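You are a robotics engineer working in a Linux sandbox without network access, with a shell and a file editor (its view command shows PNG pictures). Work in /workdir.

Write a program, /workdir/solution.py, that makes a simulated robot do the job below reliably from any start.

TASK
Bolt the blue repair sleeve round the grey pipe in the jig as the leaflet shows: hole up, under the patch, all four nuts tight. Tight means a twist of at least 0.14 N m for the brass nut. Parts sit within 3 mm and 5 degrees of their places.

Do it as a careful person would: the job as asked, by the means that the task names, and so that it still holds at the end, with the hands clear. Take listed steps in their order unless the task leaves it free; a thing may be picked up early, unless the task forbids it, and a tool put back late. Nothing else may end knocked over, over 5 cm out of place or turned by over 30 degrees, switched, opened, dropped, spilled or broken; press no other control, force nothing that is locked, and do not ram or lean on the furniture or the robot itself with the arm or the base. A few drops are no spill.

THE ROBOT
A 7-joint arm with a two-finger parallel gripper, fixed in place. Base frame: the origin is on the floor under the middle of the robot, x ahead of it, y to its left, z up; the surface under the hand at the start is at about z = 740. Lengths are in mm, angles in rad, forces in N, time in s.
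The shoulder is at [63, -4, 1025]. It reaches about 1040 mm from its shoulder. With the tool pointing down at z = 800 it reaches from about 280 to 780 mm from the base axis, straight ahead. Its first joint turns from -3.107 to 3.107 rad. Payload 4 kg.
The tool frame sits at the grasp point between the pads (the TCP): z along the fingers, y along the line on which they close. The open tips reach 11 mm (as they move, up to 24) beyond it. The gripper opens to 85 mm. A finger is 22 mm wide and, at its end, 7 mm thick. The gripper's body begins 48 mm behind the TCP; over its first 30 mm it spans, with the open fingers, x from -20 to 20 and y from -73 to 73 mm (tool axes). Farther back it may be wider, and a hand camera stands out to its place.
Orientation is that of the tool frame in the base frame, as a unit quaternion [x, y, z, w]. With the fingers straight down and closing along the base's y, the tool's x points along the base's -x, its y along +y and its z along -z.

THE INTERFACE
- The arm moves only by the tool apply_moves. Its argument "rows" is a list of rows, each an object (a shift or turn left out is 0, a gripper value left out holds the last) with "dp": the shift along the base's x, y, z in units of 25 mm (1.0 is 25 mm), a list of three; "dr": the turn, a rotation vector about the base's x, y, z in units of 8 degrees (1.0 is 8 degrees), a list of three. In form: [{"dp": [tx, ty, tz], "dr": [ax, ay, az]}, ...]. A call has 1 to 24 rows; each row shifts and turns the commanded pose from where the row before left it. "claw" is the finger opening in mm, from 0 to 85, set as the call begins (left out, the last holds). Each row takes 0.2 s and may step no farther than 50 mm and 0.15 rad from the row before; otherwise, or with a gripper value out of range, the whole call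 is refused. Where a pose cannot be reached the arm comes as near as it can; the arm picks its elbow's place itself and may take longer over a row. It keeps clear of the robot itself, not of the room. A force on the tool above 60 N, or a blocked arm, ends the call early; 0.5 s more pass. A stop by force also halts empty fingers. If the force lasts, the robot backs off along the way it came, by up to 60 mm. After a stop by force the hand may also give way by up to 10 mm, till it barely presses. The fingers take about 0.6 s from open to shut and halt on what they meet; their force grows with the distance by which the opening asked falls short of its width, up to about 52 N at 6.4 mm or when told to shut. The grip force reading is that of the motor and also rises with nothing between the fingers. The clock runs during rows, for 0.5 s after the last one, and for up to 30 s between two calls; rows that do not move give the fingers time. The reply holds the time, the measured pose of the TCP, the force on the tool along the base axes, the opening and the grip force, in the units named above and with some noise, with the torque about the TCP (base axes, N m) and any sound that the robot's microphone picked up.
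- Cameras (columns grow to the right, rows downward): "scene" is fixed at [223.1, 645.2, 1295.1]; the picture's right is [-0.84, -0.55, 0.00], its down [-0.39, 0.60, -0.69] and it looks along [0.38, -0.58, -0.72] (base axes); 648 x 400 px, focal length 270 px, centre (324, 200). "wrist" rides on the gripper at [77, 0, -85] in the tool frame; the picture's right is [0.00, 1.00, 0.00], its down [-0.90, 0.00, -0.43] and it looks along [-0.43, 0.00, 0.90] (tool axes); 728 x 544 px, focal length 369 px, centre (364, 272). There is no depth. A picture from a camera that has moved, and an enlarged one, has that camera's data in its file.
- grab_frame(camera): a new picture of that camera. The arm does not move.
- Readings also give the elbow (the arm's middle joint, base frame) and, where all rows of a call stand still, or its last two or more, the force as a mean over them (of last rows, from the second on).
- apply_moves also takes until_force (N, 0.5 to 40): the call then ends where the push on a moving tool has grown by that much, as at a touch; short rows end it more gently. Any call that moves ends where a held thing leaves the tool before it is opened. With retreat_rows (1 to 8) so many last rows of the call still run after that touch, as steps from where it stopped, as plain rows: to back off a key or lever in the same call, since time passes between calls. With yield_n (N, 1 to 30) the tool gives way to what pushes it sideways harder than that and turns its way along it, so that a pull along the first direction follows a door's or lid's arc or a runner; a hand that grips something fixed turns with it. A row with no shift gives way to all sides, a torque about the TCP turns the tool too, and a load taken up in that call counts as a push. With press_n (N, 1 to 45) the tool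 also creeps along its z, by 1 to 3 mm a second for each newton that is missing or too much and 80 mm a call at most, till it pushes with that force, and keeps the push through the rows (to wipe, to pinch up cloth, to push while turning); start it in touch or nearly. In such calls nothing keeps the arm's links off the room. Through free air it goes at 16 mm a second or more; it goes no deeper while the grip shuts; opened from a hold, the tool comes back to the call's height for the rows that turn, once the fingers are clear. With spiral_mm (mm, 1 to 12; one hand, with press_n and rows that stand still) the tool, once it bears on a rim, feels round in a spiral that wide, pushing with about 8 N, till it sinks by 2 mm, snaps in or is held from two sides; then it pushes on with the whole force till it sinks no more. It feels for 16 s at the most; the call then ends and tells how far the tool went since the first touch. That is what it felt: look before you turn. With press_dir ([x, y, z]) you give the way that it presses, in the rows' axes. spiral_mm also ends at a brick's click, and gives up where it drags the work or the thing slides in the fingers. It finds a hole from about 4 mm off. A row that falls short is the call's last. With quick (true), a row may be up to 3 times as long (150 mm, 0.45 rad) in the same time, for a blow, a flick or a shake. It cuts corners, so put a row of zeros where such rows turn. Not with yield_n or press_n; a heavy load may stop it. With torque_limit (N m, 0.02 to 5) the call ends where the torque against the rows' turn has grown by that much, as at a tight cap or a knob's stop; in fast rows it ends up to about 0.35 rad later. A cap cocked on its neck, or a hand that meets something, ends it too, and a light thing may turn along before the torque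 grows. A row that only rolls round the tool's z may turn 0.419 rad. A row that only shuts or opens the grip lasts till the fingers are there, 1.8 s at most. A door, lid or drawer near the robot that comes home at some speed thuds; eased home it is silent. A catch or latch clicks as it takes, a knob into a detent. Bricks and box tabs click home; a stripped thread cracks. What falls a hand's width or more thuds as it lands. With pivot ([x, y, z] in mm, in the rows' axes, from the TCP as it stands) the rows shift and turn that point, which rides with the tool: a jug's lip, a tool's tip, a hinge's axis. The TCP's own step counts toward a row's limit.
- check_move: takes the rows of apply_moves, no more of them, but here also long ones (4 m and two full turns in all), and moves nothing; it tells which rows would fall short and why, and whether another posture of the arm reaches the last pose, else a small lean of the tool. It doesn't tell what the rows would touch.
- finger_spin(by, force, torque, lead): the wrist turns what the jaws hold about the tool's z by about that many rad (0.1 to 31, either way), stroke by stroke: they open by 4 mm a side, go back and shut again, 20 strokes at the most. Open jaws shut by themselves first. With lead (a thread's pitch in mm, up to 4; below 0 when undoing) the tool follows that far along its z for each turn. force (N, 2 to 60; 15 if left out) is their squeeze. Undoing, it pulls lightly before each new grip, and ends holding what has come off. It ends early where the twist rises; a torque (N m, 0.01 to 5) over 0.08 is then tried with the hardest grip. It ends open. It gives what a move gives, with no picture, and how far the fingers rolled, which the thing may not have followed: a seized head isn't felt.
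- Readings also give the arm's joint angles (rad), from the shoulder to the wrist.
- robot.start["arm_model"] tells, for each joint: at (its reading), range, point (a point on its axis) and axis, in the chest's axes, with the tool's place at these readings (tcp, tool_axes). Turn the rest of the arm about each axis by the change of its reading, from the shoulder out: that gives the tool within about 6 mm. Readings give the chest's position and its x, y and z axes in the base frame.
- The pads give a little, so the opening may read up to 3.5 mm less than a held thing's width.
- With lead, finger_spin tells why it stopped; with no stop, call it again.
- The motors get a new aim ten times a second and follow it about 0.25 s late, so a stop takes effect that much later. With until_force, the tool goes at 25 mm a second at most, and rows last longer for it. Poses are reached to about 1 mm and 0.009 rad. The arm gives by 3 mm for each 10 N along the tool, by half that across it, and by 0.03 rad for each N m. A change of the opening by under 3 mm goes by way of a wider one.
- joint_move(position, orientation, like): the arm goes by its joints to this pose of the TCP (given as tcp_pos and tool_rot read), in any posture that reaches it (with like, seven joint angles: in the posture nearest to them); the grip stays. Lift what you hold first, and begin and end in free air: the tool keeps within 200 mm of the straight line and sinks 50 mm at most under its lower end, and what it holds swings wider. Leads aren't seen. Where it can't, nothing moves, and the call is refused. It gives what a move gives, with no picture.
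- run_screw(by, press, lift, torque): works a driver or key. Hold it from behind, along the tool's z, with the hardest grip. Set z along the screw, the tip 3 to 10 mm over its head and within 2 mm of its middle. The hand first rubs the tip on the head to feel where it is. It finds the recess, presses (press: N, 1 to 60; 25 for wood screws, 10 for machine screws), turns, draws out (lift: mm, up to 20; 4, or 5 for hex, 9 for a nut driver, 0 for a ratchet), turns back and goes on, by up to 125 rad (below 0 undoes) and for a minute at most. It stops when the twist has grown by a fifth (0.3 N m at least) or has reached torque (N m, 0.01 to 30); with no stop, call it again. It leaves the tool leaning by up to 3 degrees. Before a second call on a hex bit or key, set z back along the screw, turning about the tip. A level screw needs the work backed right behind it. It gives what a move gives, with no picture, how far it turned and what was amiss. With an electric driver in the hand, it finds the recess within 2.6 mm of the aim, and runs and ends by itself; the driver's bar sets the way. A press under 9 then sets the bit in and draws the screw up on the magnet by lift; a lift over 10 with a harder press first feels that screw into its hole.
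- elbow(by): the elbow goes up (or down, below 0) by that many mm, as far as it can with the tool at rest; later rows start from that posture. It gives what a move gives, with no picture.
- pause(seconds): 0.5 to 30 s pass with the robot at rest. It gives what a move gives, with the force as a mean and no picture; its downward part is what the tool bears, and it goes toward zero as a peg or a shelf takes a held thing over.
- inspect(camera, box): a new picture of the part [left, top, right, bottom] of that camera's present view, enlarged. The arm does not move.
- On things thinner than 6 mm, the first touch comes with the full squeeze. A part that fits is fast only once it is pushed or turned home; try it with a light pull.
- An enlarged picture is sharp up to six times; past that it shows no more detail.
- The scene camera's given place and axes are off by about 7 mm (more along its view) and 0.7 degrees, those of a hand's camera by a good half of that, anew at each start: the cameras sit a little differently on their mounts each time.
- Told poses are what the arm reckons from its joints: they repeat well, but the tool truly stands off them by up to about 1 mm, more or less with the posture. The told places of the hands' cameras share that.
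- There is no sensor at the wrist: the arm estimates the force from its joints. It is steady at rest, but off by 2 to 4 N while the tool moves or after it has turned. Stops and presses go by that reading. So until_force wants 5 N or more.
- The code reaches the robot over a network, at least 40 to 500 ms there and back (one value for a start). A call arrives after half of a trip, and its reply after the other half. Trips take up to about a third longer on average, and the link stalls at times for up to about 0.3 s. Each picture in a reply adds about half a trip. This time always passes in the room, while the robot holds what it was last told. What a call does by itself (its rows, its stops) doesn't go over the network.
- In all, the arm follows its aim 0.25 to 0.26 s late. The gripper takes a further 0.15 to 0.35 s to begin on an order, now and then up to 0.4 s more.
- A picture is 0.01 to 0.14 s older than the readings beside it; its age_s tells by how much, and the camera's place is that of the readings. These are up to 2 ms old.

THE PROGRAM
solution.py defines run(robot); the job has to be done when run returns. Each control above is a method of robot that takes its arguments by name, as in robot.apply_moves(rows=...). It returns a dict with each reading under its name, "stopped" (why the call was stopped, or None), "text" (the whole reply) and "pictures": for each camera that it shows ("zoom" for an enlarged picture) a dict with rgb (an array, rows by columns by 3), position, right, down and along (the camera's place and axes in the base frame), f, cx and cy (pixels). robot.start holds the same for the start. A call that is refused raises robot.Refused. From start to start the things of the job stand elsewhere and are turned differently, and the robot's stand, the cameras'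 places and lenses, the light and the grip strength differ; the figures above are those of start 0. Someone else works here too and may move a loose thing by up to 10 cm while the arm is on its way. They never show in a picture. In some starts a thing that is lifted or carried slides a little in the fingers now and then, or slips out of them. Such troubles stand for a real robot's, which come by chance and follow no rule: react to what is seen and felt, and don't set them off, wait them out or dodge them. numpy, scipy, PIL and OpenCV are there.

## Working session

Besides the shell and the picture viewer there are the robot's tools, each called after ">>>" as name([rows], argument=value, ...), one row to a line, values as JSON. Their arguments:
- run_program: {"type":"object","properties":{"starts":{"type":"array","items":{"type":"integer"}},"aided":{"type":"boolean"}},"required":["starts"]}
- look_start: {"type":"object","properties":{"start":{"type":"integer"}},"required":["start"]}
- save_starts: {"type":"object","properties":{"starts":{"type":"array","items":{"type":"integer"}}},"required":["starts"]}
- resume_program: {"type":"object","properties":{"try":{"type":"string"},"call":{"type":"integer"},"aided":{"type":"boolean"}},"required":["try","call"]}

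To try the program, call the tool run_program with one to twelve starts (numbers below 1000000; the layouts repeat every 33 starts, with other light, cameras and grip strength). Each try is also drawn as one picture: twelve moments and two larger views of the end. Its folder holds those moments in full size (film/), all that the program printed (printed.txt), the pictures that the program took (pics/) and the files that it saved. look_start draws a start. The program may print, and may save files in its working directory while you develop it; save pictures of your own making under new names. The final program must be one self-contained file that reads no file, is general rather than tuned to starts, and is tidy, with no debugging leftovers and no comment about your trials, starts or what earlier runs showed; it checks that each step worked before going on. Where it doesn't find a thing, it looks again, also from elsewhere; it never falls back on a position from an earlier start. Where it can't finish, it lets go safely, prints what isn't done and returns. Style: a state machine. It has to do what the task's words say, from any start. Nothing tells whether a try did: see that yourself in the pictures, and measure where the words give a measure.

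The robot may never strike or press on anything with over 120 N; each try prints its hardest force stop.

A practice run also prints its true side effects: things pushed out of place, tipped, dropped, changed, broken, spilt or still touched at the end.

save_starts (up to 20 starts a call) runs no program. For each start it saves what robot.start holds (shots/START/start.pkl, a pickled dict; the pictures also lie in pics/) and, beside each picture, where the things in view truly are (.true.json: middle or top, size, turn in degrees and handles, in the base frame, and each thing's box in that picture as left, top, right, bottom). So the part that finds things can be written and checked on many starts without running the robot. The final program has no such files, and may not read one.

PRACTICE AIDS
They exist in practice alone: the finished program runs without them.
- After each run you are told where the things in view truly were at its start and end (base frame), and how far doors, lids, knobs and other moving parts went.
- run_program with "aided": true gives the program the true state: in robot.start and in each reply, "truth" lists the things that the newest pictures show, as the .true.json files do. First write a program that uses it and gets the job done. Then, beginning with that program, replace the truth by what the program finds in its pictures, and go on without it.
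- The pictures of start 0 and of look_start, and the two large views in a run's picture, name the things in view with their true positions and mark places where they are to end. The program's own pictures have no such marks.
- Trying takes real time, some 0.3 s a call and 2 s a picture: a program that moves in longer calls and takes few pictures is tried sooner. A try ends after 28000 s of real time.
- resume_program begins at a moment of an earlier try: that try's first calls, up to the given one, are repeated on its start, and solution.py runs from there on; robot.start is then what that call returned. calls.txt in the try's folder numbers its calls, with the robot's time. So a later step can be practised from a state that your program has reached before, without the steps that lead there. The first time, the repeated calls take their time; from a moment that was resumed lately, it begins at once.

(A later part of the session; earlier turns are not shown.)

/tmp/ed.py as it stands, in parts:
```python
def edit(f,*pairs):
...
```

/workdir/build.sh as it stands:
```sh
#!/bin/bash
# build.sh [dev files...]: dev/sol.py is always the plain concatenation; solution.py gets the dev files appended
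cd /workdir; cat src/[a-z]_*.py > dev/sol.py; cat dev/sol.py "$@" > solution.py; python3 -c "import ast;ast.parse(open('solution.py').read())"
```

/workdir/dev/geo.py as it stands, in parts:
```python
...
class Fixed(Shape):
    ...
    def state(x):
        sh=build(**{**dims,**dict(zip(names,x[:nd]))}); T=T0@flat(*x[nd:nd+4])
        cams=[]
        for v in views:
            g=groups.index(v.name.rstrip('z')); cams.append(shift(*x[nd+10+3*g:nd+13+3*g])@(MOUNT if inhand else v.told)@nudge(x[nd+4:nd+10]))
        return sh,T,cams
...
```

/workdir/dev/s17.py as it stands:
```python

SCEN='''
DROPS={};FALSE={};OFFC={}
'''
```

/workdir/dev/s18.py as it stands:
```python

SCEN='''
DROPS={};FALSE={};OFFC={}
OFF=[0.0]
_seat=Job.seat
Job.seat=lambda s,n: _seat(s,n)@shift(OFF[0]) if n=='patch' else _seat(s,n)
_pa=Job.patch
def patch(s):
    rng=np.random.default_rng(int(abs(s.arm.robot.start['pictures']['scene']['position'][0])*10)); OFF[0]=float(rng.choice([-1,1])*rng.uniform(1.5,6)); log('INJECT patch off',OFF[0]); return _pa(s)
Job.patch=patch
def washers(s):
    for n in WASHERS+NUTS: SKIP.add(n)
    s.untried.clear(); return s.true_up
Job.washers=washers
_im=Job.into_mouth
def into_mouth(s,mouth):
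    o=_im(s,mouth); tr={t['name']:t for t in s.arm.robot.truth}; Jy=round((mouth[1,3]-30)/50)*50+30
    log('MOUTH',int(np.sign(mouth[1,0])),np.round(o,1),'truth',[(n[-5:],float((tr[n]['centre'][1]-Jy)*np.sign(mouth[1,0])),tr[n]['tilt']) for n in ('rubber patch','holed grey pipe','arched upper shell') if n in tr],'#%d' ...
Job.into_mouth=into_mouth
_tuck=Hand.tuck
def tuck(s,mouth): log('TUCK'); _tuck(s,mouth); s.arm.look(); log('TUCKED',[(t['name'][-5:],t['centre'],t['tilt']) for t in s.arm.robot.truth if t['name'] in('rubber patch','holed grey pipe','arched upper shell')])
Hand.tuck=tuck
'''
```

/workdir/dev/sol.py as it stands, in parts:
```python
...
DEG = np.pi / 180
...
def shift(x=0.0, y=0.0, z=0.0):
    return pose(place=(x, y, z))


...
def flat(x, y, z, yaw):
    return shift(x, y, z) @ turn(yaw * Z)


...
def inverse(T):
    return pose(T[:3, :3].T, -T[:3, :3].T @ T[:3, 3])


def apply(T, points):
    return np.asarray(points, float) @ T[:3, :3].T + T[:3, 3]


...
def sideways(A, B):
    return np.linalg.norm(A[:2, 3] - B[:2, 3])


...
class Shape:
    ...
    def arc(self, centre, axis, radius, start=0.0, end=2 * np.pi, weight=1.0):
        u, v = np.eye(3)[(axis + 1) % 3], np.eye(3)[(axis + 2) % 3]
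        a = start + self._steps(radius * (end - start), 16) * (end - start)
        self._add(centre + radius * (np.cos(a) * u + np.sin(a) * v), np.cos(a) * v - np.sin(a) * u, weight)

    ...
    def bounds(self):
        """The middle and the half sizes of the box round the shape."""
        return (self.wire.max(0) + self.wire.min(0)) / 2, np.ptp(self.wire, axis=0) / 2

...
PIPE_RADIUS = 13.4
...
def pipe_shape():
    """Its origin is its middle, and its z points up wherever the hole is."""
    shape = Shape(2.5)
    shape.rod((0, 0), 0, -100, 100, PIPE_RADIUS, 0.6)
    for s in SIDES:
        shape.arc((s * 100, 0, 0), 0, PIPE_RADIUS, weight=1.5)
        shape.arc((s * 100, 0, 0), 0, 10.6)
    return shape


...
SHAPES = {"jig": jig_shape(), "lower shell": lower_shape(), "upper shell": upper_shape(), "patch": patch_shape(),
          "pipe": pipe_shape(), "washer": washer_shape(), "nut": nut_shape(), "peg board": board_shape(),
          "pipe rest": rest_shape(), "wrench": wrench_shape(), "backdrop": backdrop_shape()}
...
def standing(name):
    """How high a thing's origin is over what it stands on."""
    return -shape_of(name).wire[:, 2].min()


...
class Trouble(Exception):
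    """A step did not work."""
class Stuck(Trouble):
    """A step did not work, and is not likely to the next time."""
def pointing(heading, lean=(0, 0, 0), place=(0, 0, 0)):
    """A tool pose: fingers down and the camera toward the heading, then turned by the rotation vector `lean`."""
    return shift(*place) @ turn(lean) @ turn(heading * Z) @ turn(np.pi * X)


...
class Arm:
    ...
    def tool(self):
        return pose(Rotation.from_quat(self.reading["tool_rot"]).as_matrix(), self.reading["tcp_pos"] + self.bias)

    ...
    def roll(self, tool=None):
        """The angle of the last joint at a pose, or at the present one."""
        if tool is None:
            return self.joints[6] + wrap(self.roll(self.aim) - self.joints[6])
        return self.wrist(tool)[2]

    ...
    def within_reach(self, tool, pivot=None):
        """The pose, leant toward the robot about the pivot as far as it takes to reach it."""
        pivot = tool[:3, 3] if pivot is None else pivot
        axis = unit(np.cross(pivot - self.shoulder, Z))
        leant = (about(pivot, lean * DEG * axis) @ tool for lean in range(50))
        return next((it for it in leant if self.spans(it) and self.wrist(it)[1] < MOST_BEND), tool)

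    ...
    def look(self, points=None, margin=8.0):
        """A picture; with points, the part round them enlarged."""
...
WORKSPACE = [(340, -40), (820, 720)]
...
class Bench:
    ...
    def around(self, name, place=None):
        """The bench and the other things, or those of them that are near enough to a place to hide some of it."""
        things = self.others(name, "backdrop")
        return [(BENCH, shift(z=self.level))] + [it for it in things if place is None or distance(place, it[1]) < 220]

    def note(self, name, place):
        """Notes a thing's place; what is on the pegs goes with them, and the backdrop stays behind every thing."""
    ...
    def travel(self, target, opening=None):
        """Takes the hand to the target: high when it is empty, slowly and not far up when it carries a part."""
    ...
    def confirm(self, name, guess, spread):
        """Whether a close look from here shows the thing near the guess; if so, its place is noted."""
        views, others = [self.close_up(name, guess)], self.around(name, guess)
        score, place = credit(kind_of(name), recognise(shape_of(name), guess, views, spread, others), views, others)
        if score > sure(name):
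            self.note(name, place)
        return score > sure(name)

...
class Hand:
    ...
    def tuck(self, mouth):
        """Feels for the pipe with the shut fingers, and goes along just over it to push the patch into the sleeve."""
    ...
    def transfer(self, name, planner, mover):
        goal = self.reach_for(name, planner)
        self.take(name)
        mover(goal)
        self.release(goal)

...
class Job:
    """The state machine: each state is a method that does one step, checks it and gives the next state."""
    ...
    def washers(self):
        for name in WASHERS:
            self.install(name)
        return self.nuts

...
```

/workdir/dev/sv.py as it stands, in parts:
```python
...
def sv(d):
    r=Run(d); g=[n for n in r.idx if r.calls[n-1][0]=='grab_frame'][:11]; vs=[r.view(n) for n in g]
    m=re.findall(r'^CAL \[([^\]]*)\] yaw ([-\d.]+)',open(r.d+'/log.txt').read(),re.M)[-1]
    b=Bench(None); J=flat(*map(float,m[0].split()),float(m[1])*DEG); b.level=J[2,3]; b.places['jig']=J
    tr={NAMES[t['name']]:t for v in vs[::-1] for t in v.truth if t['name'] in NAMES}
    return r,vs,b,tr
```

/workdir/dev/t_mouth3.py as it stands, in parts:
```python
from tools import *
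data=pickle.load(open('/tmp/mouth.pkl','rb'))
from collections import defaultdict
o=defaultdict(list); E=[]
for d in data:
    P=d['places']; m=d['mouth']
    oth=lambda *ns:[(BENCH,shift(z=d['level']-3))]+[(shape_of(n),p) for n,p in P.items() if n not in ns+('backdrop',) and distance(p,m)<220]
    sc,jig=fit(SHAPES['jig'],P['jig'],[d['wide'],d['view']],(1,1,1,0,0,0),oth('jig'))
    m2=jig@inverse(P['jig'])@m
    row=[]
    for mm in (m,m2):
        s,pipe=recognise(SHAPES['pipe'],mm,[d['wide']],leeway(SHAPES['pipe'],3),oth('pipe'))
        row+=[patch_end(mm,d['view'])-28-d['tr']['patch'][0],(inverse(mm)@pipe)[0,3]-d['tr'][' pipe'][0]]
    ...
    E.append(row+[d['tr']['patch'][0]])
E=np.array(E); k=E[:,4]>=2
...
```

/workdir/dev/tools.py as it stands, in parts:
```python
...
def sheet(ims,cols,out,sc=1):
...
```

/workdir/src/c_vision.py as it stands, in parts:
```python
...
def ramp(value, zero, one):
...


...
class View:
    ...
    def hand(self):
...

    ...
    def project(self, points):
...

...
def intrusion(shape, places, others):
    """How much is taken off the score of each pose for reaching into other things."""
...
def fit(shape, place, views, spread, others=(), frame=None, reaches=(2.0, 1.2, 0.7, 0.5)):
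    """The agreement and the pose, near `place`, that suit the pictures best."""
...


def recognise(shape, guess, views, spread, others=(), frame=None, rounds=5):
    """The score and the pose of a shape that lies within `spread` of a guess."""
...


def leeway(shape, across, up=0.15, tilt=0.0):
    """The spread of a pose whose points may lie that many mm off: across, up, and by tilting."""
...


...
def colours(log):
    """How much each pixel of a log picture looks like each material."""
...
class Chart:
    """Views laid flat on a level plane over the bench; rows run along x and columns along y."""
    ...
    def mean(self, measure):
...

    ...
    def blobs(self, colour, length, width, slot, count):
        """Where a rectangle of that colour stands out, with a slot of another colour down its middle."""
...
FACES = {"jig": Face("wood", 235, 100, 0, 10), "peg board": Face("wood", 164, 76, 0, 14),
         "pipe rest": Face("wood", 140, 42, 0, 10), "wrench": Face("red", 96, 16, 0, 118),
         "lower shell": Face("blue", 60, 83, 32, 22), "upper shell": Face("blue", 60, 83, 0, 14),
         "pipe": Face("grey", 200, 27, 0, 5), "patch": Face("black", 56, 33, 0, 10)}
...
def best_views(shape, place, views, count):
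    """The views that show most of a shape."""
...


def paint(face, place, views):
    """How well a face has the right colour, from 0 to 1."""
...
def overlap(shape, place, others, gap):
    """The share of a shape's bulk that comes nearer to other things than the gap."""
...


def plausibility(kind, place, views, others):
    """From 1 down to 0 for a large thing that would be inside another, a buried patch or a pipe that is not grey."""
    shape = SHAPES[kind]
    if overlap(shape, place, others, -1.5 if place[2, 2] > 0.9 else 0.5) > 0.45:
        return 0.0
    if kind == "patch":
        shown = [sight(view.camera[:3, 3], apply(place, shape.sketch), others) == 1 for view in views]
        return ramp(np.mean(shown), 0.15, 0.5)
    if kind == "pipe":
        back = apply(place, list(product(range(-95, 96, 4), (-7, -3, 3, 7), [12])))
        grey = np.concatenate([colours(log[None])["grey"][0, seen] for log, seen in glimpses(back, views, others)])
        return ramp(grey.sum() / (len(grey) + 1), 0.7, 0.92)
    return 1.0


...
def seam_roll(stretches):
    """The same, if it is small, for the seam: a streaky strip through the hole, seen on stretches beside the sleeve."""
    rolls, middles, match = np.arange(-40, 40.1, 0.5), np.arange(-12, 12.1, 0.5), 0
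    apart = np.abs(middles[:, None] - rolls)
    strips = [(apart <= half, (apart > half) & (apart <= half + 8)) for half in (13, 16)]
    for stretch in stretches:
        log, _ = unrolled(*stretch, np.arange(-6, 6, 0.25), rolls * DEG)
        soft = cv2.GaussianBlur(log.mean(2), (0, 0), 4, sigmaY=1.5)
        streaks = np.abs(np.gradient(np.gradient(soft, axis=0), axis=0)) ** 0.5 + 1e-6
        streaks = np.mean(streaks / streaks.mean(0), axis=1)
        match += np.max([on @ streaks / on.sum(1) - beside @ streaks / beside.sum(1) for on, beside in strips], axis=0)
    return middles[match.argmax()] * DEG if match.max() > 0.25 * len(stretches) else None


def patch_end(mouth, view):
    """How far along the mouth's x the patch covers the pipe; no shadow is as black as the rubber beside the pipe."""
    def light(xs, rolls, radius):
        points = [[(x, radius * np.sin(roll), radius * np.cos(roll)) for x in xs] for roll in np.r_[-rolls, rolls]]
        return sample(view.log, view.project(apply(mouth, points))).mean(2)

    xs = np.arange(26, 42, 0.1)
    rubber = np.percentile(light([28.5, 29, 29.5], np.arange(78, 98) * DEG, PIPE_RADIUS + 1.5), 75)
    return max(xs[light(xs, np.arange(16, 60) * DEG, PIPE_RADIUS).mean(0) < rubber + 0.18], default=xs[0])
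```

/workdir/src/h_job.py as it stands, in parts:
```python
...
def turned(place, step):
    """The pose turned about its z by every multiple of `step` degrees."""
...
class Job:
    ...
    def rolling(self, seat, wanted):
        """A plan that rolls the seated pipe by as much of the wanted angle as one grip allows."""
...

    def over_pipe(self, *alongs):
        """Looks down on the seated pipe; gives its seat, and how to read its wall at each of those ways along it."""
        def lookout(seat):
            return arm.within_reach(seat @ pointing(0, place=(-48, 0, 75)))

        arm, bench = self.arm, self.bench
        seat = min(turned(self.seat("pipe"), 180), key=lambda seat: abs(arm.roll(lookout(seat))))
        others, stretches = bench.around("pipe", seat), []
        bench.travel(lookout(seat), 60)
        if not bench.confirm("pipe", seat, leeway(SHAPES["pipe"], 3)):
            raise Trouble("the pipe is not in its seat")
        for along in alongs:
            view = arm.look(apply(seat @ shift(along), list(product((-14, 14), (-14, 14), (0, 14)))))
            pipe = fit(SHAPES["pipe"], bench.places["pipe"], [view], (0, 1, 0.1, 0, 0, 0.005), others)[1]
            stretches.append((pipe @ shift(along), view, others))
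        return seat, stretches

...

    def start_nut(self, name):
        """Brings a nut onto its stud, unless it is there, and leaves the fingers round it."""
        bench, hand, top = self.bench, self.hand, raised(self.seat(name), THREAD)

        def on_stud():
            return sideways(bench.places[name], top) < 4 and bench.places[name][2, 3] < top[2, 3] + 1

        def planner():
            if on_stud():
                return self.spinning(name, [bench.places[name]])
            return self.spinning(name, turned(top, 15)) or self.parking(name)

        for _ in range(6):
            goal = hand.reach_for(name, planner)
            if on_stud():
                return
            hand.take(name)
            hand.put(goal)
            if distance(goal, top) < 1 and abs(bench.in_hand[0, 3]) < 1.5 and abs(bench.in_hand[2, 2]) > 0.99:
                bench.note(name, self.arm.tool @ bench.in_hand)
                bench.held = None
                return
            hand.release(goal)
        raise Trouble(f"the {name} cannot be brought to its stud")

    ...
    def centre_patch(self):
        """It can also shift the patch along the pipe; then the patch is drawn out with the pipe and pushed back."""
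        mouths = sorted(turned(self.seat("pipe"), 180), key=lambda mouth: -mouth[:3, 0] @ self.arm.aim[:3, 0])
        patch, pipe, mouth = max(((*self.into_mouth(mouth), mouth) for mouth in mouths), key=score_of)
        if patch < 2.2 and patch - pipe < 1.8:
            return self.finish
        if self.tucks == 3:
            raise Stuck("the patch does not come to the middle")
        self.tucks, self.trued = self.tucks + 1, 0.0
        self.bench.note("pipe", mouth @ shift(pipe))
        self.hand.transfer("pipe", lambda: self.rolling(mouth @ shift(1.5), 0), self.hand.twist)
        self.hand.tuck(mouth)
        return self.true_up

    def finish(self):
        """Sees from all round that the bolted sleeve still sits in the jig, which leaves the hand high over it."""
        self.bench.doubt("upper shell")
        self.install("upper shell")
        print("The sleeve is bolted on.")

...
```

```bash
cd /workdir/dev; export OMP_NUM_THREADS=1 OPENBLAS_NUM_THREADS=1; python3 - <<'E'
from ed import edit
edit('/workdir/src/c_vision.py','for half in (13, 16)]','for half in (14, 17)]','sigmaY=1.5','sigmaY=2.5','< rubber + 0.18]','< rubber + 0.12]')
edit('/workdir/src/b_parts.py','shape.arc((s * 100, 0, 0), 0, PIPE_RADIUS, weight=1.5)','shape.arc((s * 99.5, 0, 0), 0, PIPE_RADIUS, weight=1.5)')
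E
cd ..; cat src/[a-z]_*.py > dev/sol.py; cd dev; timeout 500 python3 t_mouth3.py | tail -1; grep -v "^  #" ../runs/022_start337/log.txt | sed -n 8,30p | cut -c1-230; cat sv.py
```

```text
[0.7  0.48] [0.49 0.4 ] [0.48 0.25] [0.59 0.35]
DETECT pipe rest [0.38, 0.09, 0.06, -0.0] [658.0 580.5 740.0] yaw -0.0 tilt 0.0 truth [660.0, 580.0, 752.0] 0 tilt 0 d=2.1 6.8s
DETECT lower shell [0.53, 0.5, 0.21, 0.2] [563.7 183.6 739.9] yaw 0.9 tilt 1.0 truth [564.0, 184.0, 766.0] 1 tilt 0 d=0.5 101.4s
EXAMINE lower shell True 0.64 [562.3 184.1 739.8] yaw 1.0 tilt 0.0 off [-1.38  0.43 -0.13] truth [564.0, 184.0, 766.0] 1 tilt 0 d=1.7 #36 1.2s
DETECT upper shell [0.57] [649.7 157.3 739.8] yaw 164.2 tilt 0.0 truth [651.0, 157.0, 750.0] 164 tilt 0 d=1.3 1.2s
EXAMINE upper shell True 0.63 [649.6 157.3 739.5] yaw 164.2 tilt 0.0 off [-0.17 -0.05 -0.33] truth [651.0, 157.0, 750.0] 164 tilt 0 d=1.5 #44 1.1s
DETECT pipe [0.48, 0.32, 0.31, 0.28] [521.3 588.3 767.5] yaw 35.8 tilt 0.4 truth [523.0, 589.0, 768.0] -144 tilt 7 d=1.8 19.8s
EXAMINE pipe True 0.58 [521.4 588.3 767.5] yaw 35.8 tilt 0.0 off [ 0.06 -0.07  0.  ] truth [523.0, 589.0, 768.0] -144 tilt 7 d=1.8 #50 0.9s
DETECT patch [0.47, 0.4, 0.29, 0.27] [377.3 612.8 753.7] yaw -90.0 tilt 168.6 truth [485.0, 555.0, 748.0] -90 tilt 0 d=122.2 93.7s
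EXAMINE patch False 0.36 [390.2 625.0 755.1] yaw -89.9 tilt 107.7 off [12.91 12.18  1.47] truth [485.0, 555.0, 748.0] -90 tilt 0 d=117.8 #56 5.8s
EXAMINE patch True 0.61 [559.0 184.0 760.2] yaw -179.1 tilt 0.0 off [-2.34  0.21  3.82] truth [485.0, 555.0, 748.0] -90 tilt 0 d=378.3 #64 14.9s
===== clear_jig 214.1 #64
PLAN patch 0.2s hold [-0.    0.   31.65] z [ 0. -0. -1.] w 56 op 64 cost 0 goal [459.4 237.3 738.2] yaw 165.0 tilt 0.0
CONFIRM patch False 0.26 [559.1 182.4 760.0] yaw -179.2 tilt 0.0 off [ 0.16 -1.61 -0.18] truth [485.0, 555.0, 748.0] -90 tilt 0 d=379.9 #66 0.3s
EXAMINE patch True 0.63 [559.4 183.9 759.3] yaw -179.1 tilt 0.0 off [ 0.48 -0.11 -0.89] truth [485.0, 555.0, 748.0] -90 tilt 0 d=378.5 #76 14.6s
PLAN patch 0.1s hold [ 0.   -0.   31.65] z [-0.  0. -1.] w 56 op 64 cost 0 goal [459.4 237.3 738.2] yaw 165.0 tilt 0.0
CONFIRM patch True 0.43 [562.4 184.8 759.2] yaw -179.1 tilt 0.0 off [ 2.98  0.95 -0.04] truth [485.0, 555.0, 748.0] -90 tilt 0 d=378.2 #78 0.3s
PLAN patch 0.1s hold [ 0.   -0.   31.65] z [-0.  0. -1.] w 56 op 64 cost 0 goal [459.4 237.3 738.2] yaw 165.0 tilt 0.0
TROUBLE the fingers did not close on the patch
===== recover 275.0 #81
===== clear_jig 276.9 #82
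EXAMINE lower shell True 0.67 [562.7 184.0 739.4] yaw 1.0 tilt 0.0 off [ 0.31 -0.09 -0.32] truth [564.0, 184.0, 766.0] 1 tilt 0 d=1.3 #90 1.5s
PLAN patch 0.3s hold [-0.   -0.   26.24] z [ 0.  0. -1.] w 32 op 40 cost 14 goal [459.4 237.3 738.2] yaw 165.0 tilt 0.0
CONFIRM patch True 0.43 [565.5 184.1 759.1] yaw -179.5 tilt 0.0 off [ 3.04 -0.68 -0.09] truth [485.0, 555.0, 748.0] -90 tilt 0 d=379.5 #92 0.3s
from tools import *
import re
cv2.setNumThreads(1)
RUNS=[os.path.dirname(d).split('/')[-1] for d in sorted(glob.glob('/workdir/runs/0[12]*/state.pkl'))]
def sv(d):
    r=Run(d); g=[n for n in r.idx if r.calls[n-1][0]=='grab_frame'][:11]; vs=[r.view(n) for n in g]
    m=re.findall(r'^CAL \[([^\]]*)\] yaw ([-\d.]+)',open(r.d+'/log.txt').read(),re.M)[-1]
    b=Bench(None); J=flat(*map(float,m[0].split()),float(m[1])*DEG); b.level=J[2,3]; b.places['jig']=J
    tr={NAMES[t['name']]:t for v in vs[::-1] for t in v.truth if t['name'] in NAMES}
    return r,vs,b,trTraceback (most recent call last):
  File "<stdin>", line 2, in <module>
  File "/workdir/dev/ed.py", line 2, in edit
    p='/workdir/src/'+f; s=open(p).read()
                           ~~~~^^^
FileNotFoundError: [Errno 2] No such file or directory: '/workdir/src//workdir/src/c_vision.py'
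```

```bash
cd /workdir/dev; export OMP_NUM_THREADS=1 OPENBLAS_NUM_THREADS=1; python3 - <<'E'
from ed import edit
edit('c_vision.py','for half in (13, 16)]','for half in (14, 17)]','sigmaY=1.5','sigmaY=2.5','< rubber + 0.18]','< rubber + 0.12]')
edit('b_parts.py','shape.arc((s * 100, 0, 0), 0, PIPE_RADIUS, weight=1.5)','shape.arc((s * 99.5, 0, 0), 0, PIPE_RADIUS, weight=1.5)')
E
cd ..; cat src/[a-z]_*.py > dev/sol.py; cd dev; (timeout 500 python3 t_mouth3.py | tail -1) & cat > t_337.py <<'E'
from sv import *
r,vs,b,tr=sv('022_start337')
for ns,name,T,sc in r.state['fits']:
    if ns[-1]<=50 and sc>.42: b.note(name,T)
for n in ("peg board","wrench","pipe rest"): b.note(n,flat(*tr[n]['centre'][:2],b.level,tr[n]['yaw']*DEG))
P=flat(483.5,555,b.level+standing('patch'),np.pi/2)
near=best_views(SHAPES['patch'],P,vs,4); oth=b.around('patch')
f=recognise(SHAPES['patch'],P,near,leeway(SHAPES['patch'],13),oth); print(f,plausibility('patch',f[1],near,oth),paint(FACES['patch'],f[1],near))
face=FACES['patch']; ch=Chart(vs,b.level+standing('patch')+face.height,WORKSPACE,28)
print([p[:2,3] for p in ch.blobs(*face[:4],30)])
ims=[]
for v in near:
    c=v.project(P[:3,3]); im=cv2.getRectSubPix(v.rgb,(243,181),tuple(map(float,c))); ims.append(im)
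a=ch.mean(lambda log:colours(log)['black']); ims.append(np.uint8(np.dstack([a]*3)*255)[::-1,::-1].copy())
ims.append(np.uint8(np.clip(np.exp(ch.mean(lambda l:l))-20,0,255))[::-1,::-1].copy())
sheet(ims,3,'/workdir/pics/m.png',.65)
for ns,name,T,sc in r.state['fits']:
    if name=='patch' and ns[-1]<=80: print(ns,sc,[overlap(SHAPES['patch'],T,oth,g) for g in (-1.5,0,.5,2)],intrusion(SHAPES['patch'],T[None],oth),(inverse(b.places['lower shell'])@T)[:3,3])
E
timeout 300 python3 t_337.py; wait; sed -n 30,65p ../src/b_parts.py; sed -n 305,340p ../src/c_vision.py
```

```text
(np.float64(0.5178800866797059), array([[  0.01,  -1.  ,  -0.  , 483.33],
       [  1.  ,   0.01,  -0.  , 554.91],
       [  0.  ,  -0.  ,   1.  , 738.25],
       [  0.  ,   0.  ,   0.  ,   1.  ]])) 0.9808673469387758 0.8170437
[array([562., 184.]), array([562., 182.]), array([564., 182.]), array([678.,  88.]), array([328.,  98.]), array([328.,  92.]), array([576., 182.]), array([378., 620.]), array([676.,  86.]), array([370., 630.]), array([546., 180.]), array([676.,  88.]), array([574., 180.]), array([550., 180.]), array([332., 106.]), array([370., 690.]), array([370., 686.]), array([380., 682.]), array([468., 574.]), array([370., 636.]), array([704., 200.]), array([370., 586.]), array([326.,  90.]), array([550., 180.]), array([368., 566.]), array([492., 542.]), array([328., 106.]), array([370., 604.]), array([374., 622.]), array([700., 172.])]
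[52, 54, 56] 0.35655316907401424 [np.float64(0.0), np.float64(0.0), np.float64(0.0), np.float64(0.16001949694336776)] [0.] [-164.28  443.92   15.38]
[58, 60, 64] 0.6102427248391618 [np.float64(0.0), np.float64(0.0), np.float64(0.0), np.float64(0.0)] [0.] [-3.38 -0.03 20.39]
[66] 0.2647348207497334 [np.float64(0.0), np.float64(0.0), np.float64(0.0), np.float64(0.0)] [0.] [-3.25 -1.64 20.21]
[70, 72, 76] 0.6337540200305763 [np.float64(0.0), np.float64(0.0), np.float64(0.0), np.float64(0.0)] [0.] [-2.89 -0.16 19.49]
[78] 0.434034919079468 [np.float64(0.0), np.float64(0.0), np.float64(0.0), np.float64(0.0)] [0.] [ 0.1   0.74 19.45]
[0.65 0.41] [0.49 0.42] [0.71 0.6 ] [0.35 0.29]
def jig_shape():
    shape = Shape(3.5)
    shape.box((-117.4, 117.4), (-49.6, 49.6), (0, PLATE_TOP), 0.4)
    for s in SIDES:
        shape.box((s * 102.5, s * 113.6), (-21.8, 21.8), (PLATE_TOP, 33.6), 0.3)
        add_vee(shape, (s * 80, s * 96), PLATE_TOP, 12.7)
        rail = [(0, PLATE_TOP), (6.1, PLATE_TOP), (6.1, 17), (2, 17), (0, 14.5)]
        shape.prism([(s * (22.5 + out), z) for out, z in rail], 0, -29.5, 29.5)
        shape.prism([(z, s * (30.5 + out)) for out, z in rail], 1, -21.5, 21.5)
        for t in SIDES:
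            shape.arc((s * 100, t * 38, 11), 2, 3.45)
    return shape


def add_stud(shape, centre):
    shape.rod(centre, 2, 22.1, STUD_TOP - 2, 3.96, 0.7)
    shape.rod(centre, 2, STUD_TOP - 2, STUD_TOP, 3.0, 0)
    shape.arc((*centre, STUD_TOP), 2, 3.0)
    return shape


def lower_shape():
    shape = Shape(2.0)
    shape.box((-29.8, 29.8), (-22, 22), (0, 4), 0.3)
    shape.vault(AXIS_HEIGHT, PIPE_RADIUS, 21, 29.6, np.pi + 0.05, 2 * np.pi - 0.05)
    for s in SIDES:
        shape.box((-29.7, 29.7), (s * 16.5, s * 41.2), (14.5, 22.1), 0.5)
        shape.box((-29.8, 29.8), (s * 17, s * 22), (0, 14.5), 0)
        shape.line((-29.5, s * PIPE_RADIUS, 22.1), (29.5, s * PIPE_RADIUS, 22.1), 0.5)
        for radius in (PIPE_RADIUS, 16.5):
            shape.arc((s * 29.6, 0, AXIS_HEIGHT), 0, radius, np.pi + 0.1, 2 * np.pi - 0.1, 0.5)
    for stud in STUDS:
        add_stud(shape, stud)
    return shape


        for view in views:
            pixels = view.project(self.points)
            steep = ramp(unit(view.camera[:3, 3] - self.points)[..., 2], 0.5, 1.0) ** 2
            soft = blur(view.log, max(0.3, 0.35 * self.CELL * view.f / (view.camera[2, 3] - height)))
            self.layers.append(np.float16(np.dstack([sample(soft, pixels), steep * view.past_gripper(pixels)])))

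    def mean(self, measure):
        total, weights = 0.0, 0.01
        for layer in map(np.float32, self.layers):
            total += np.atleast_3d(measure(layer[..., :3])) * layer[..., 3:]
            weights += layer[..., 3:]
        return np.float32(np.squeeze(total / weights))

    def under(self, image, length, width, yaw, aside=0.0):
        """The mean of the image under a turned rectangle round each cell, or beside it."""
        count = int(np.hypot(length / 2, width / 2 + abs(aside)) / self.CELL) + 1
        x, y = np.mgrid[-count:count + 1, -count:count + 1] * self.CELL
        kernel = (ramp(length / 2 - np.abs(x * np.cos(yaw) + y * np.sin(yaw)), -1, 1)
                  * ramp(width / 2 - np.abs(y * np.cos(yaw) - x * np.sin(yaw) - aside), -1, 1))
        return cv2.filter2D(image, -1, (kernel / kernel.sum()).astype(np.float32), borderType=cv2.BORDER_CONSTANT)

    def peaks(self, merit, yaws, count, apart):
        """The poses at which the images merit(yaw) are highest, no two alike."""
        merits, found = np.array([np.uint8(255 * np.clip(merit(yaw), 0, 1)) for yaw in yaws]), []
        for _ in range(count):
            k, i, j = np.unravel_index(merits.argmax(), merits.shape)
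            if merits[k, i, j] < 8:
                break
            found.append(flat(*self.points[i, j], yaws[k]))
            local = apply(inverse(found[-1]), self.points)
            near = (np.abs(local[..., 0]) < apart[0]) & (np.abs(local[..., 1]) < apart[1])
            merits[np.abs(wrap(yaws - yaws[k], np.pi))[:, None, None] < apart[2] * near] = 0
        return found

    def blobs(self, colour, length, width, slot, count):
        """Where a rectangle of that colour stands out, with a slot of another colour down its middle."""
```

View /workdir/pics/m.png

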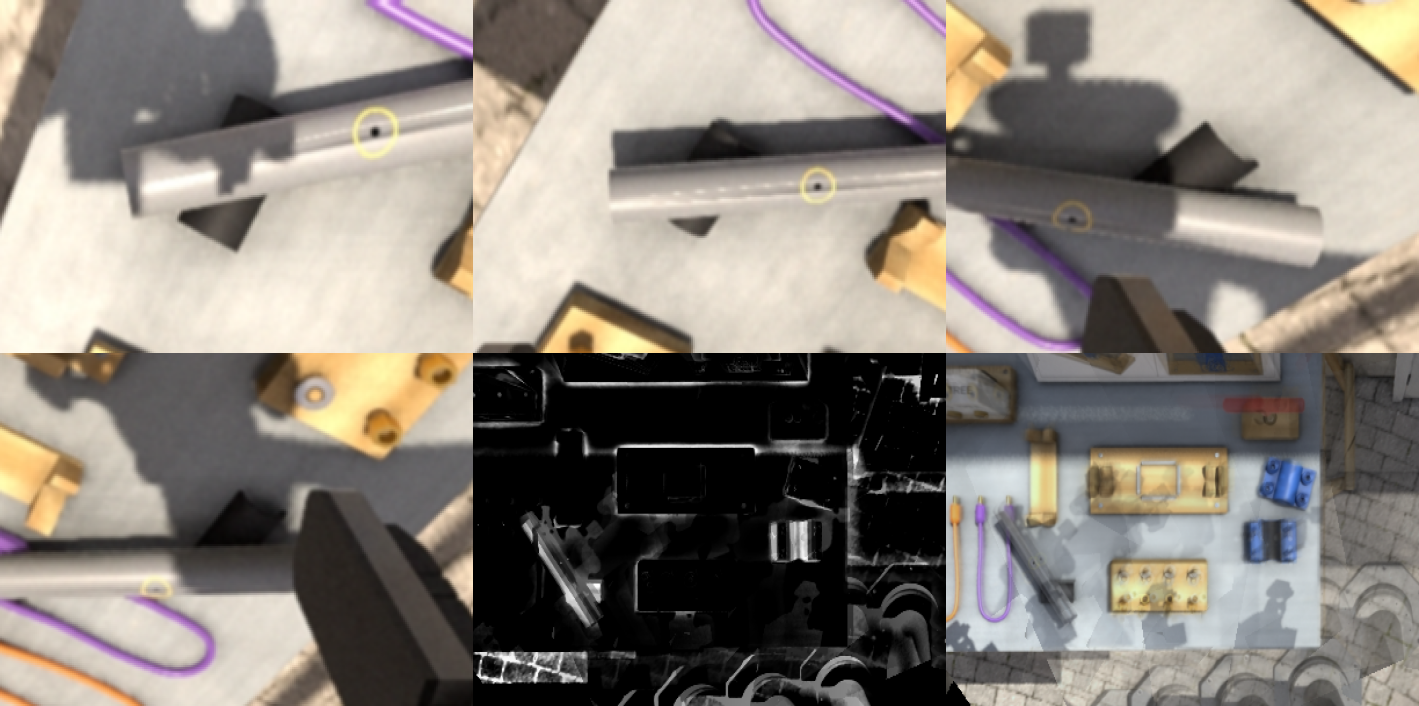

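```bash
cd /workdir/dev; export OMP_NUM_THREADS=1 OPENBLAS_NUM_THREADS=1; grep -h -m3 "EXAMINE pipe\|DETECT patch\|EXAMINE patch" ../runs/019_start304/log.txt | cut -c1-200; for f in ../runs/0[12]*/log.txt; do grep -m1 -H "DETECT patch" $f | sed 's/..\/runs\///; s/\/log.txt:DETECT patch//; s/yaw.*d=/d=/' ; done | awk '{print $1,$2,$3,$(NF-1)}' | awk '{gsub(/[\[,\]]/,"",$2); split($NF,a,"="); if ($2<0.5 || a[2]>5) print}'; grep -n "def sideways" -A3 ../src/a_geometry.py; cat t_mouth3.py | tail -3
```

```text
EXAMINE pipe True 0.59 [523.9 587.9 767.4] yaw 35.6 tilt 0.0 off [-0.45 -0.05 -0.32] truth [523.0, 588.0, 768.0] -144 tilt 7 d=0.9 #50 0.9s
DETECT patch [0.52, 0.45, 0.45, 0.44] [486.2 554.5 737.3] yaw 89.6 tilt 0.7 truth [485.0, 555.0, 748.0] -90 tilt 0 d=1.3 98.8s
EXAMINE patch True 0.57 [486.1 554.7 738.2] yaw 89.9 tilt 0.0 off [-0.13  0.21  0.95] truth [485.0, 555.0, 748.0] -90 tilt 0 d=1.2 #56 7.9s
010_start40 0.39 0.32, d=107.0
014_start172 0.3 0.24, d=375.1
015_start205 0.38 0.33, d=500.4
015_start206 0.47 0.46, d=3.2
022_start337 0.47 0.4, d=122.2
104:def sideways(A, B):
105-    return np.linalg.norm(A[:2, 3] - B[:2, 3])
106-
107-
    E.append(row+[d['tr']['patch'][0]])
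E=np.array(E); k=E[:,4]>=2
print(E[k][:,[0,2]].mean(0),E[k][:,[0,2]].std(0),E[:,[1,3]].mean(0),E[:,[1,3]].std(0))
```

```bash
cd /workdir/dev; export OMP_NUM_THREADS=1 OPENBLAS_NUM_THREADS=1; python3 - <<'E'
from ed import edit
edit('b_parts.py','shape.arc((s * 99.5, 0, 0), 0, PIPE_RADIUS, weight=1.5)','shape.arc((s * 100, 0, 0), 0, PIPE_RADIUS, weight=1.5)')
edit('c_vision.py','''    """From 1 down to 0 for a large thing that would be inside another, a buried patch or a pipe that is not grey."""
    shape = SHAPES[kind]
''','''    """From 1 down to 0 for a large thing that would be inside another, a buried patch or a pipe that is not grey.

    What looks like a patch in the empty lower shell is its black lining.
    """
    def at(name):
        return any(other is SHAPES[name] and sideways(place, there) < 15 for other, there in others)

    shape = SHAPES[kind]
''','''        return ramp(np.mean(shown), 0.15, 0.5)
''','''        return ramp(np.mean(shown), 0.15, 0.5) * (at("pipe") or not at("lower shell"))
''')
edit('h_job.py',('    def over_pipe(self, *alongs):','    def start_nut(self, name):'),'''    def sight_pipe(self, tool):
        """Notes the jig and the seated pipe from one pose of the hand, so that its error cancels out between them."""
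        bench = self.bench
        bench.travel(tool, 60)
        bench.confirm("jig", bench.places["jig"], (2, 2, 2, 0, 0, 0))
        seat = max(turned(self.seat("pipe"), 180), key=lambda seat: seat[:3, 0] @ tool[:3, 0])
        if not bench.confirm("pipe", seat, leeway(SHAPES["pipe"], 3)):
            raise Trouble("the pipe is not in its seat")
        return seat

    def lookouts(self, along):
        """The two poses that look along the seated pipe, the fingers that far along it on the camera's side."""
        return [self.arm.within_reach(seat @ pointing(0, place=(along, 0, 75)))
                for seat in turned(self.seat("pipe"), 180)]

    def over_pipe(self, *alongs):
        """Looks down on the seated pipe; gives its seat, and how to read its wall at each of those ways along it."""
        arm, bench = self.arm, self.bench
        seat = self.sight_pipe(min(self.lookouts(-48), key=lambda tool: abs(arm.roll(tool))))
        others, stretches = bench.around("pipe", seat), []
        for along in alongs:
            view = arm.look(apply(seat @ shift(along), list(product((-14, 14), (-14, 14), (0, 14)))))
            pipe = fit(SHAPES["pipe"], bench.places["pipe"], [view], (0, 1, 0.1, 0, 0, 0.005), others)[1]
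            stretches.append((pipe @ shift(along), view, others))
        return seat, stretches

    def into_mouth(self, lookout):
        """Looks into an end of the sleeve; gives how far the patch is off that way, from its seat or from the hole."""
        mouth = self.sight_pipe(lookout)
        end = patch_end(mouth, self.arm.look(apply(mouth, [(33, 0, PIPE_RADIUS)])))
        hole = (inverse(mouth) @ self.bench.places["pipe"])[0, 3]
        return end - SHAPES["patch"].bounds[1][0] - min(hole, 0), mouth

''',
('        mouths = sorted(turned','    def finish(self):'),'''        for lookout in sorted(self.lookouts(53), key=lambda tool: -tool[:3, 0] @ self.arm.aim[:3, 0]):
            off, mouth = self.into_mouth(lookout)
            if off > 2.7:
                if self.tucks == 3:
                    raise Stuck("the patch does not come to the middle")
                self.tucks, self.trued = self.tucks + 1, 0.0
                self.hand.transfer("pipe", lambda: self.rolling(mouth @ shift(1.5), 0), self.hand.twist)
                self.hand.tuck(mouth)
                return self.true_up
        return self.finish

''')
E
cat ed.py; cd ..; grep -n "def sight_pipe" -A45 src/h_job.py | tail -18; grep -n "def centre_patch" -A24 src/h_job.py; cat dev/layouts.py dev/x5.py dev/s17.py | head -60
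```

```text
def edit(f,*pairs):
    p='/workdir/src/'+f; s=open(p).read()
    for a,b in zip(pairs[::2],pairs[1::2]):
        if isinstance(a,tuple):
            i=s.index(a[0]); j=s.index(a[1],i) if a[1] else len(s); s=s[:i]+b+s[j:]
        else:
            assert s.count(a)==1,(s.count(a),a); s=s.replace(a,b)
    open(p,'w').write(s)
168-        mouth = self.sight_pipe(lookout)
169-        end = patch_end(mouth, self.arm.look(apply(mouth, [(33, 0, PIPE_RADIUS)])))
170-        hole = (inverse(mouth) @ self.bench.places["pipe"])[0, 3]
171-        return end - SHAPES["patch"].bounds[1][0] - min(hole, 0), mouth
172-
173-    def start_nut(self, name):
174-        """Brings a nut onto its stud, unless it is there, and leaves the fingers round it."""
175-        bench, hand, top = self.bench, self.hand, raised(self.seat(name), THREAD)
176-
177-        def on_stud():
178-            return sideways(bench.places[name], top) < 4 and bench.places[name][2, 3] < top[2, 3] + 1
179-
180-        def planner():
181-            if on_stud():
182-                return self.spinning(name, [bench.places[name]])
183-            return self.spinning(name, turned(top, 15)) or self.parking(name)
184-
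185-        for _ in range(6):
297:    def centre_patch(self):
298-        """It can also shift the patch along the pipe; then the patch is drawn out with the pipe and pushed back."""
299-        for lookout in sorted(self.lookouts(53), key=lambda tool: -tool[:3, 0] @ self.arm.aim[:3, 0]):
300-            off, mouth = self.into_mouth(lookout)
301-            if off > 2.7:
302-                if self.tucks == 3:
303-                    raise Stuck("the patch does not come to the middle")
304-                self.tucks, self.trued = self.tucks + 1, 0.0
305-                self.hand.transfer("pipe", lambda: self.rolling(mouth @ shift(1.5), 0), self.hand.twist)
306-                self.hand.tuck(mouth)
307-                return self.true_up
308-        return self.finish
309-
310-    def finish(self):
311-        """Sees from all round that the bolted sleeve still sits in the jig, which leaves the hand high over it."""
312-        self.bench.doubt("upper shell")
313-        self.install("upper shell")
314-        print("The sleeve is bolted on.")
315-
316-    def recover(self):
317-        """Empties the hand, and doubts the part at work and the loose one under it, which it may have knocked."""
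318-        name = self.at_work()
319-        self.hand.empty()
320-        if self.bench.chart is None:
321-            return self.survey

LAYOUTS={0: {'studded lower shell': [441, 131], 'holed grey pipe': [416, 507], 'arched upper shell': [585, 101], 'peg board': [504, 312]}, 1: {'studded lower shell': [396, 80], 'holed grey pipe': [455, 220], 'arched upper shell': [558, 60], 'peg board': [381, 240]}, 2: {'studded lower shell': [522, 57], 'holed grey pipe': [495, 439], 'arched upper shell': [650, 59], 'peg board': [517, 216]}, 3: {'studded lower shell': [599, 126], 'holed grey pipe': [577, 280], 'arched upper shell': [700, 98], 'peg board': [498, 297]}, 4: {'studded lower shell': [450, 76], 'holed grey pipe': [590, 627], 'arched upper shell': [582, 107], 'peg board': [518, 288]}, 5: {'studded lower shell': [597, 61], 'holed grey pipe': [495, 455], 'arched upper shell': [792, 282]}, 6: {'studded lower shell': [472, 133], 'holed grey pipe': [730, 343], 'arched upper shell': [616, 89], 'peg board': [497, 309]}, 7: {'studded lower shell': [564, 184], 'holed grey pipe': [523, 588], 'arched upper shell': [651, 157]}, 8: {'studded lower shell': [383, 75], 'holed grey pipe': [552, 240], 'arched upper shell': [517, 53], 'peg board': [397, 246]}, 9: {'studded lower shell': [385, 134], 'holed grey pipe': [662, 466], 'arched upper shell': [532, 138], 'peg board': [414, 330]}, 10: {'studded lower shell': [429, 186], 'holed grey pipe': [537, 671], 'arched upper shell': [545, 205]}, 11: {'studded lower shell': [396, 1], 'holed grey pipe': [504, 405], 'arched upper shell': [539, -9], 'peg board': [444, 171]}, 12: {'studded lower shell': [534, 130], 'holed grey pipe': [516, 480], 'arched upper shell': [646, 141]}, 13: {'studded lower shell': [426, 104], 'holed grey pipe': [592, 337],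 'arched upper shell': [560, 97], 'peg board': [416, 370]}, 14: {'studded lower shell': [524, 92], 'holed grey pipe': [595, 431], 'arched upper shell': [633, 72]}, 15: {'studded lower shell': [453, 116], 'holed grey pipe': [751, 312], 'arched upper shell': [560, 126]}, 16: {'studded lower shell': [495, 145], 'holed grey pipe': [512, 514], 'arched upper shell': [641, 123], 'peg board': [486, 311]}, 17: {'studded lower shell': [417, 32], 'holed grey pipe': [463, 518], 'arched upper shell': [561, 67], 'peg board': [403, 225]}, 18: {'studded lower shell': [508, 44], 'holed grey pipe': [686, 299], 'arched upper shell': [627, 11], 'peg board': [495, 232]}, 19: {'studded lower shell': [533, 86], 'holed grey pipe': [621, 497], 'arched upper shell': [647, 43]}, 20: {'studded lower shell': [546, 36], 'holed grey pipe': [710, 229], 'arched upper shell': [683, 51], 'peg board': [531, 318]}}
def layout(robot):
    tr={t['name']:t['centre'][:2] for t in robot.start.get('truth',[])}
    return min(LAYOUTS,key=lambda s:np.mean([np.linalg.norm(np.subtract(tr[n],c)) for n,c in LAYOUTS[s].items() if n in tr] or [1e9]))

# dev: scenarios
exec(SCEN)
_fly=Arm.fly
def fly(s,poses,**o):
    poses=list(poses); j=JOB[0]; d=DROPS.get(layout(s.robot),{}).get(j.bench.held)
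    if d and len(poses)>2:
        f=d.pop(0)
        if f is not None:
            P=np.array([p[:2,3] for p in poses]); L=np.linalg.norm(P-P[0],axis=1)
            k=max(1,int(np.searchsorted(L,f*L[-1]))); 
            mid=poses[k].copy(); mid[:2,3]=P[0]+f*(P[-1]-P[0])
            _fly(s,poses[:k]+[mid]); log('INJECT drop',j.bench.held,f,s.tool[:3,3])
            _fly(s,poses[k:],claw=min(j.hand.grip.width+6,85.)); s.claw(j.hand.grip.width-8); return
    _fly(s,poses,**o)
Arm.fly=fly
_fin=Job.finish
def finish(s):
    _fin(s)
    for k in range(2):
        v=s.arm.look(); log('FINAL',[(t['name'][-5:],t['tilt']) for t in v.truth if t['name'] in('holed grey pipe','rubber patch','arched upper shell','studded lower shell')])
        if k<1: s.arm.call('pause',seconds=20)
Job.finish=finish
SKIP=set()
_seated=Job.seated
Job.seated=lambda s,n: n in SKIP or _seated(s,n)
_inst=Job.install
Job.install=lambda s,n: None if n in SKIP else _inst(s,n)
_gu=Job.give_up
def give_up(s):
    _gu(s); n=s.at_work()
    if n and n not in PARTS:
        log('SKIP',n); SKIP.add(n); SKIP.add('nut '+n[-1]); s.untried[:]=[u for u in s.untried if u not in SKIP]; return s.washers
Job.give_up=give_up
_rake=Hand.rake
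def rake(s,name):
    log('RAKE',name,ps(s.bench.places[name]),'#%d'%s.arm.robot.n); return _rake(s,name)
Hand.rake=rake
_ws=Job.washers
def washers(s):
    f=FALSE.get(layout(s.arm.robot),{}).pop('peg board',None)
    if f is not None: s.bench.note('peg board',shift(*f)@s.bench.places['peg board']); log('INJECT false peg board')
    return _ws(s)
Job.washers=washers
_ls=Job.lower_shell
def lower_shell(s):
    for n in PARTS:
        f=FALSE.get(layout(s.arm.robot),{}).pop(n,None)
        if f is not None: s.bench.places[n]=shift(*f)@s.bench.places[n]; log('INJECT false',n)
    return _ls(s)
Job.lower_shell=lower_shell
_take=Hand.take
def take(s,name):
    f=OFFC.get(layout(s.arm.robot),{}).pop(name,None)
    if f is not None: log('INJECT off-centre',name,f); s.arm.move(s.arm.aim@shift(*f)); s.bench.places[name]=shift(*s.arm.aim[:3,:3]@np.array(f,float))@s.bench.places[name]
```

```bash
cd /workdir; python3 - <<'E'
s=open('dev/s18.py').read()
i=s.index('def washers(s):'); j=s.index('_im=Job.into_mouth')
s=s[:i]+s[j:]
s=s.replace("def into_mouth(s,mouth):\n    o=_im(s,mouth);","def into_mouth(s,look):\n    o=_im(s,look); mouth=o[1];").replace("np.round(o,1)","round(o[0],1),round((inverse(mouth)@s.bench.places['pipe'])[0,3],1)").replace('rng.uniform(1.5,6)','rng.uniform(2.5,5.5)')
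open('dev/s19.py','w').write(s)
E
cat dev/s19.py | tail -9; ./build.sh dev/hooks.py dev/layouts.py dev/s19.py dev/x5.py dev/hooks2.py; awk 'length>120' src/*.py; python3 -m pyflakes dev/sol.py 2>&1 | head
```

```text
_im=Job.into_mouth
def into_mouth(s,look):
    o=_im(s,look); mouth=o[1]; tr={t['name']:t for t in s.arm.robot.truth}; Jy=round((mouth[1,3]-30)/50)*50+30
    log('MOUTH',int(np.sign(mouth[1,0])),round(o[0],1),round((inverse(mouth)@s.bench.places['pipe'])[0,3],1),'truth',[(n[-5:],float((tr[n]['centre'][1]-Jy)*np.sign(mouth[1,0])),tr[n]['tilt']) for n in ('rubber patch','holed grey pipe','arched upper shell') if n in tr],'#%d'%s.arm.robot.n); return o
Job.into_mouth=into_mouth
_tuck=Hand.tuck
def tuck(s,mouth): log('TUCK'); _tuck(s,mouth); s.arm.look(); log('TUCKED',[(t['name'][-5:],t['centre'],t['tilt']) for t in s.arm.robot.truth if t['name'] in('rubber patch','holed grey pipe','arched upper shell')])
Hand.tuck=tuck
'''
python3.13: No module named pyflakes
```

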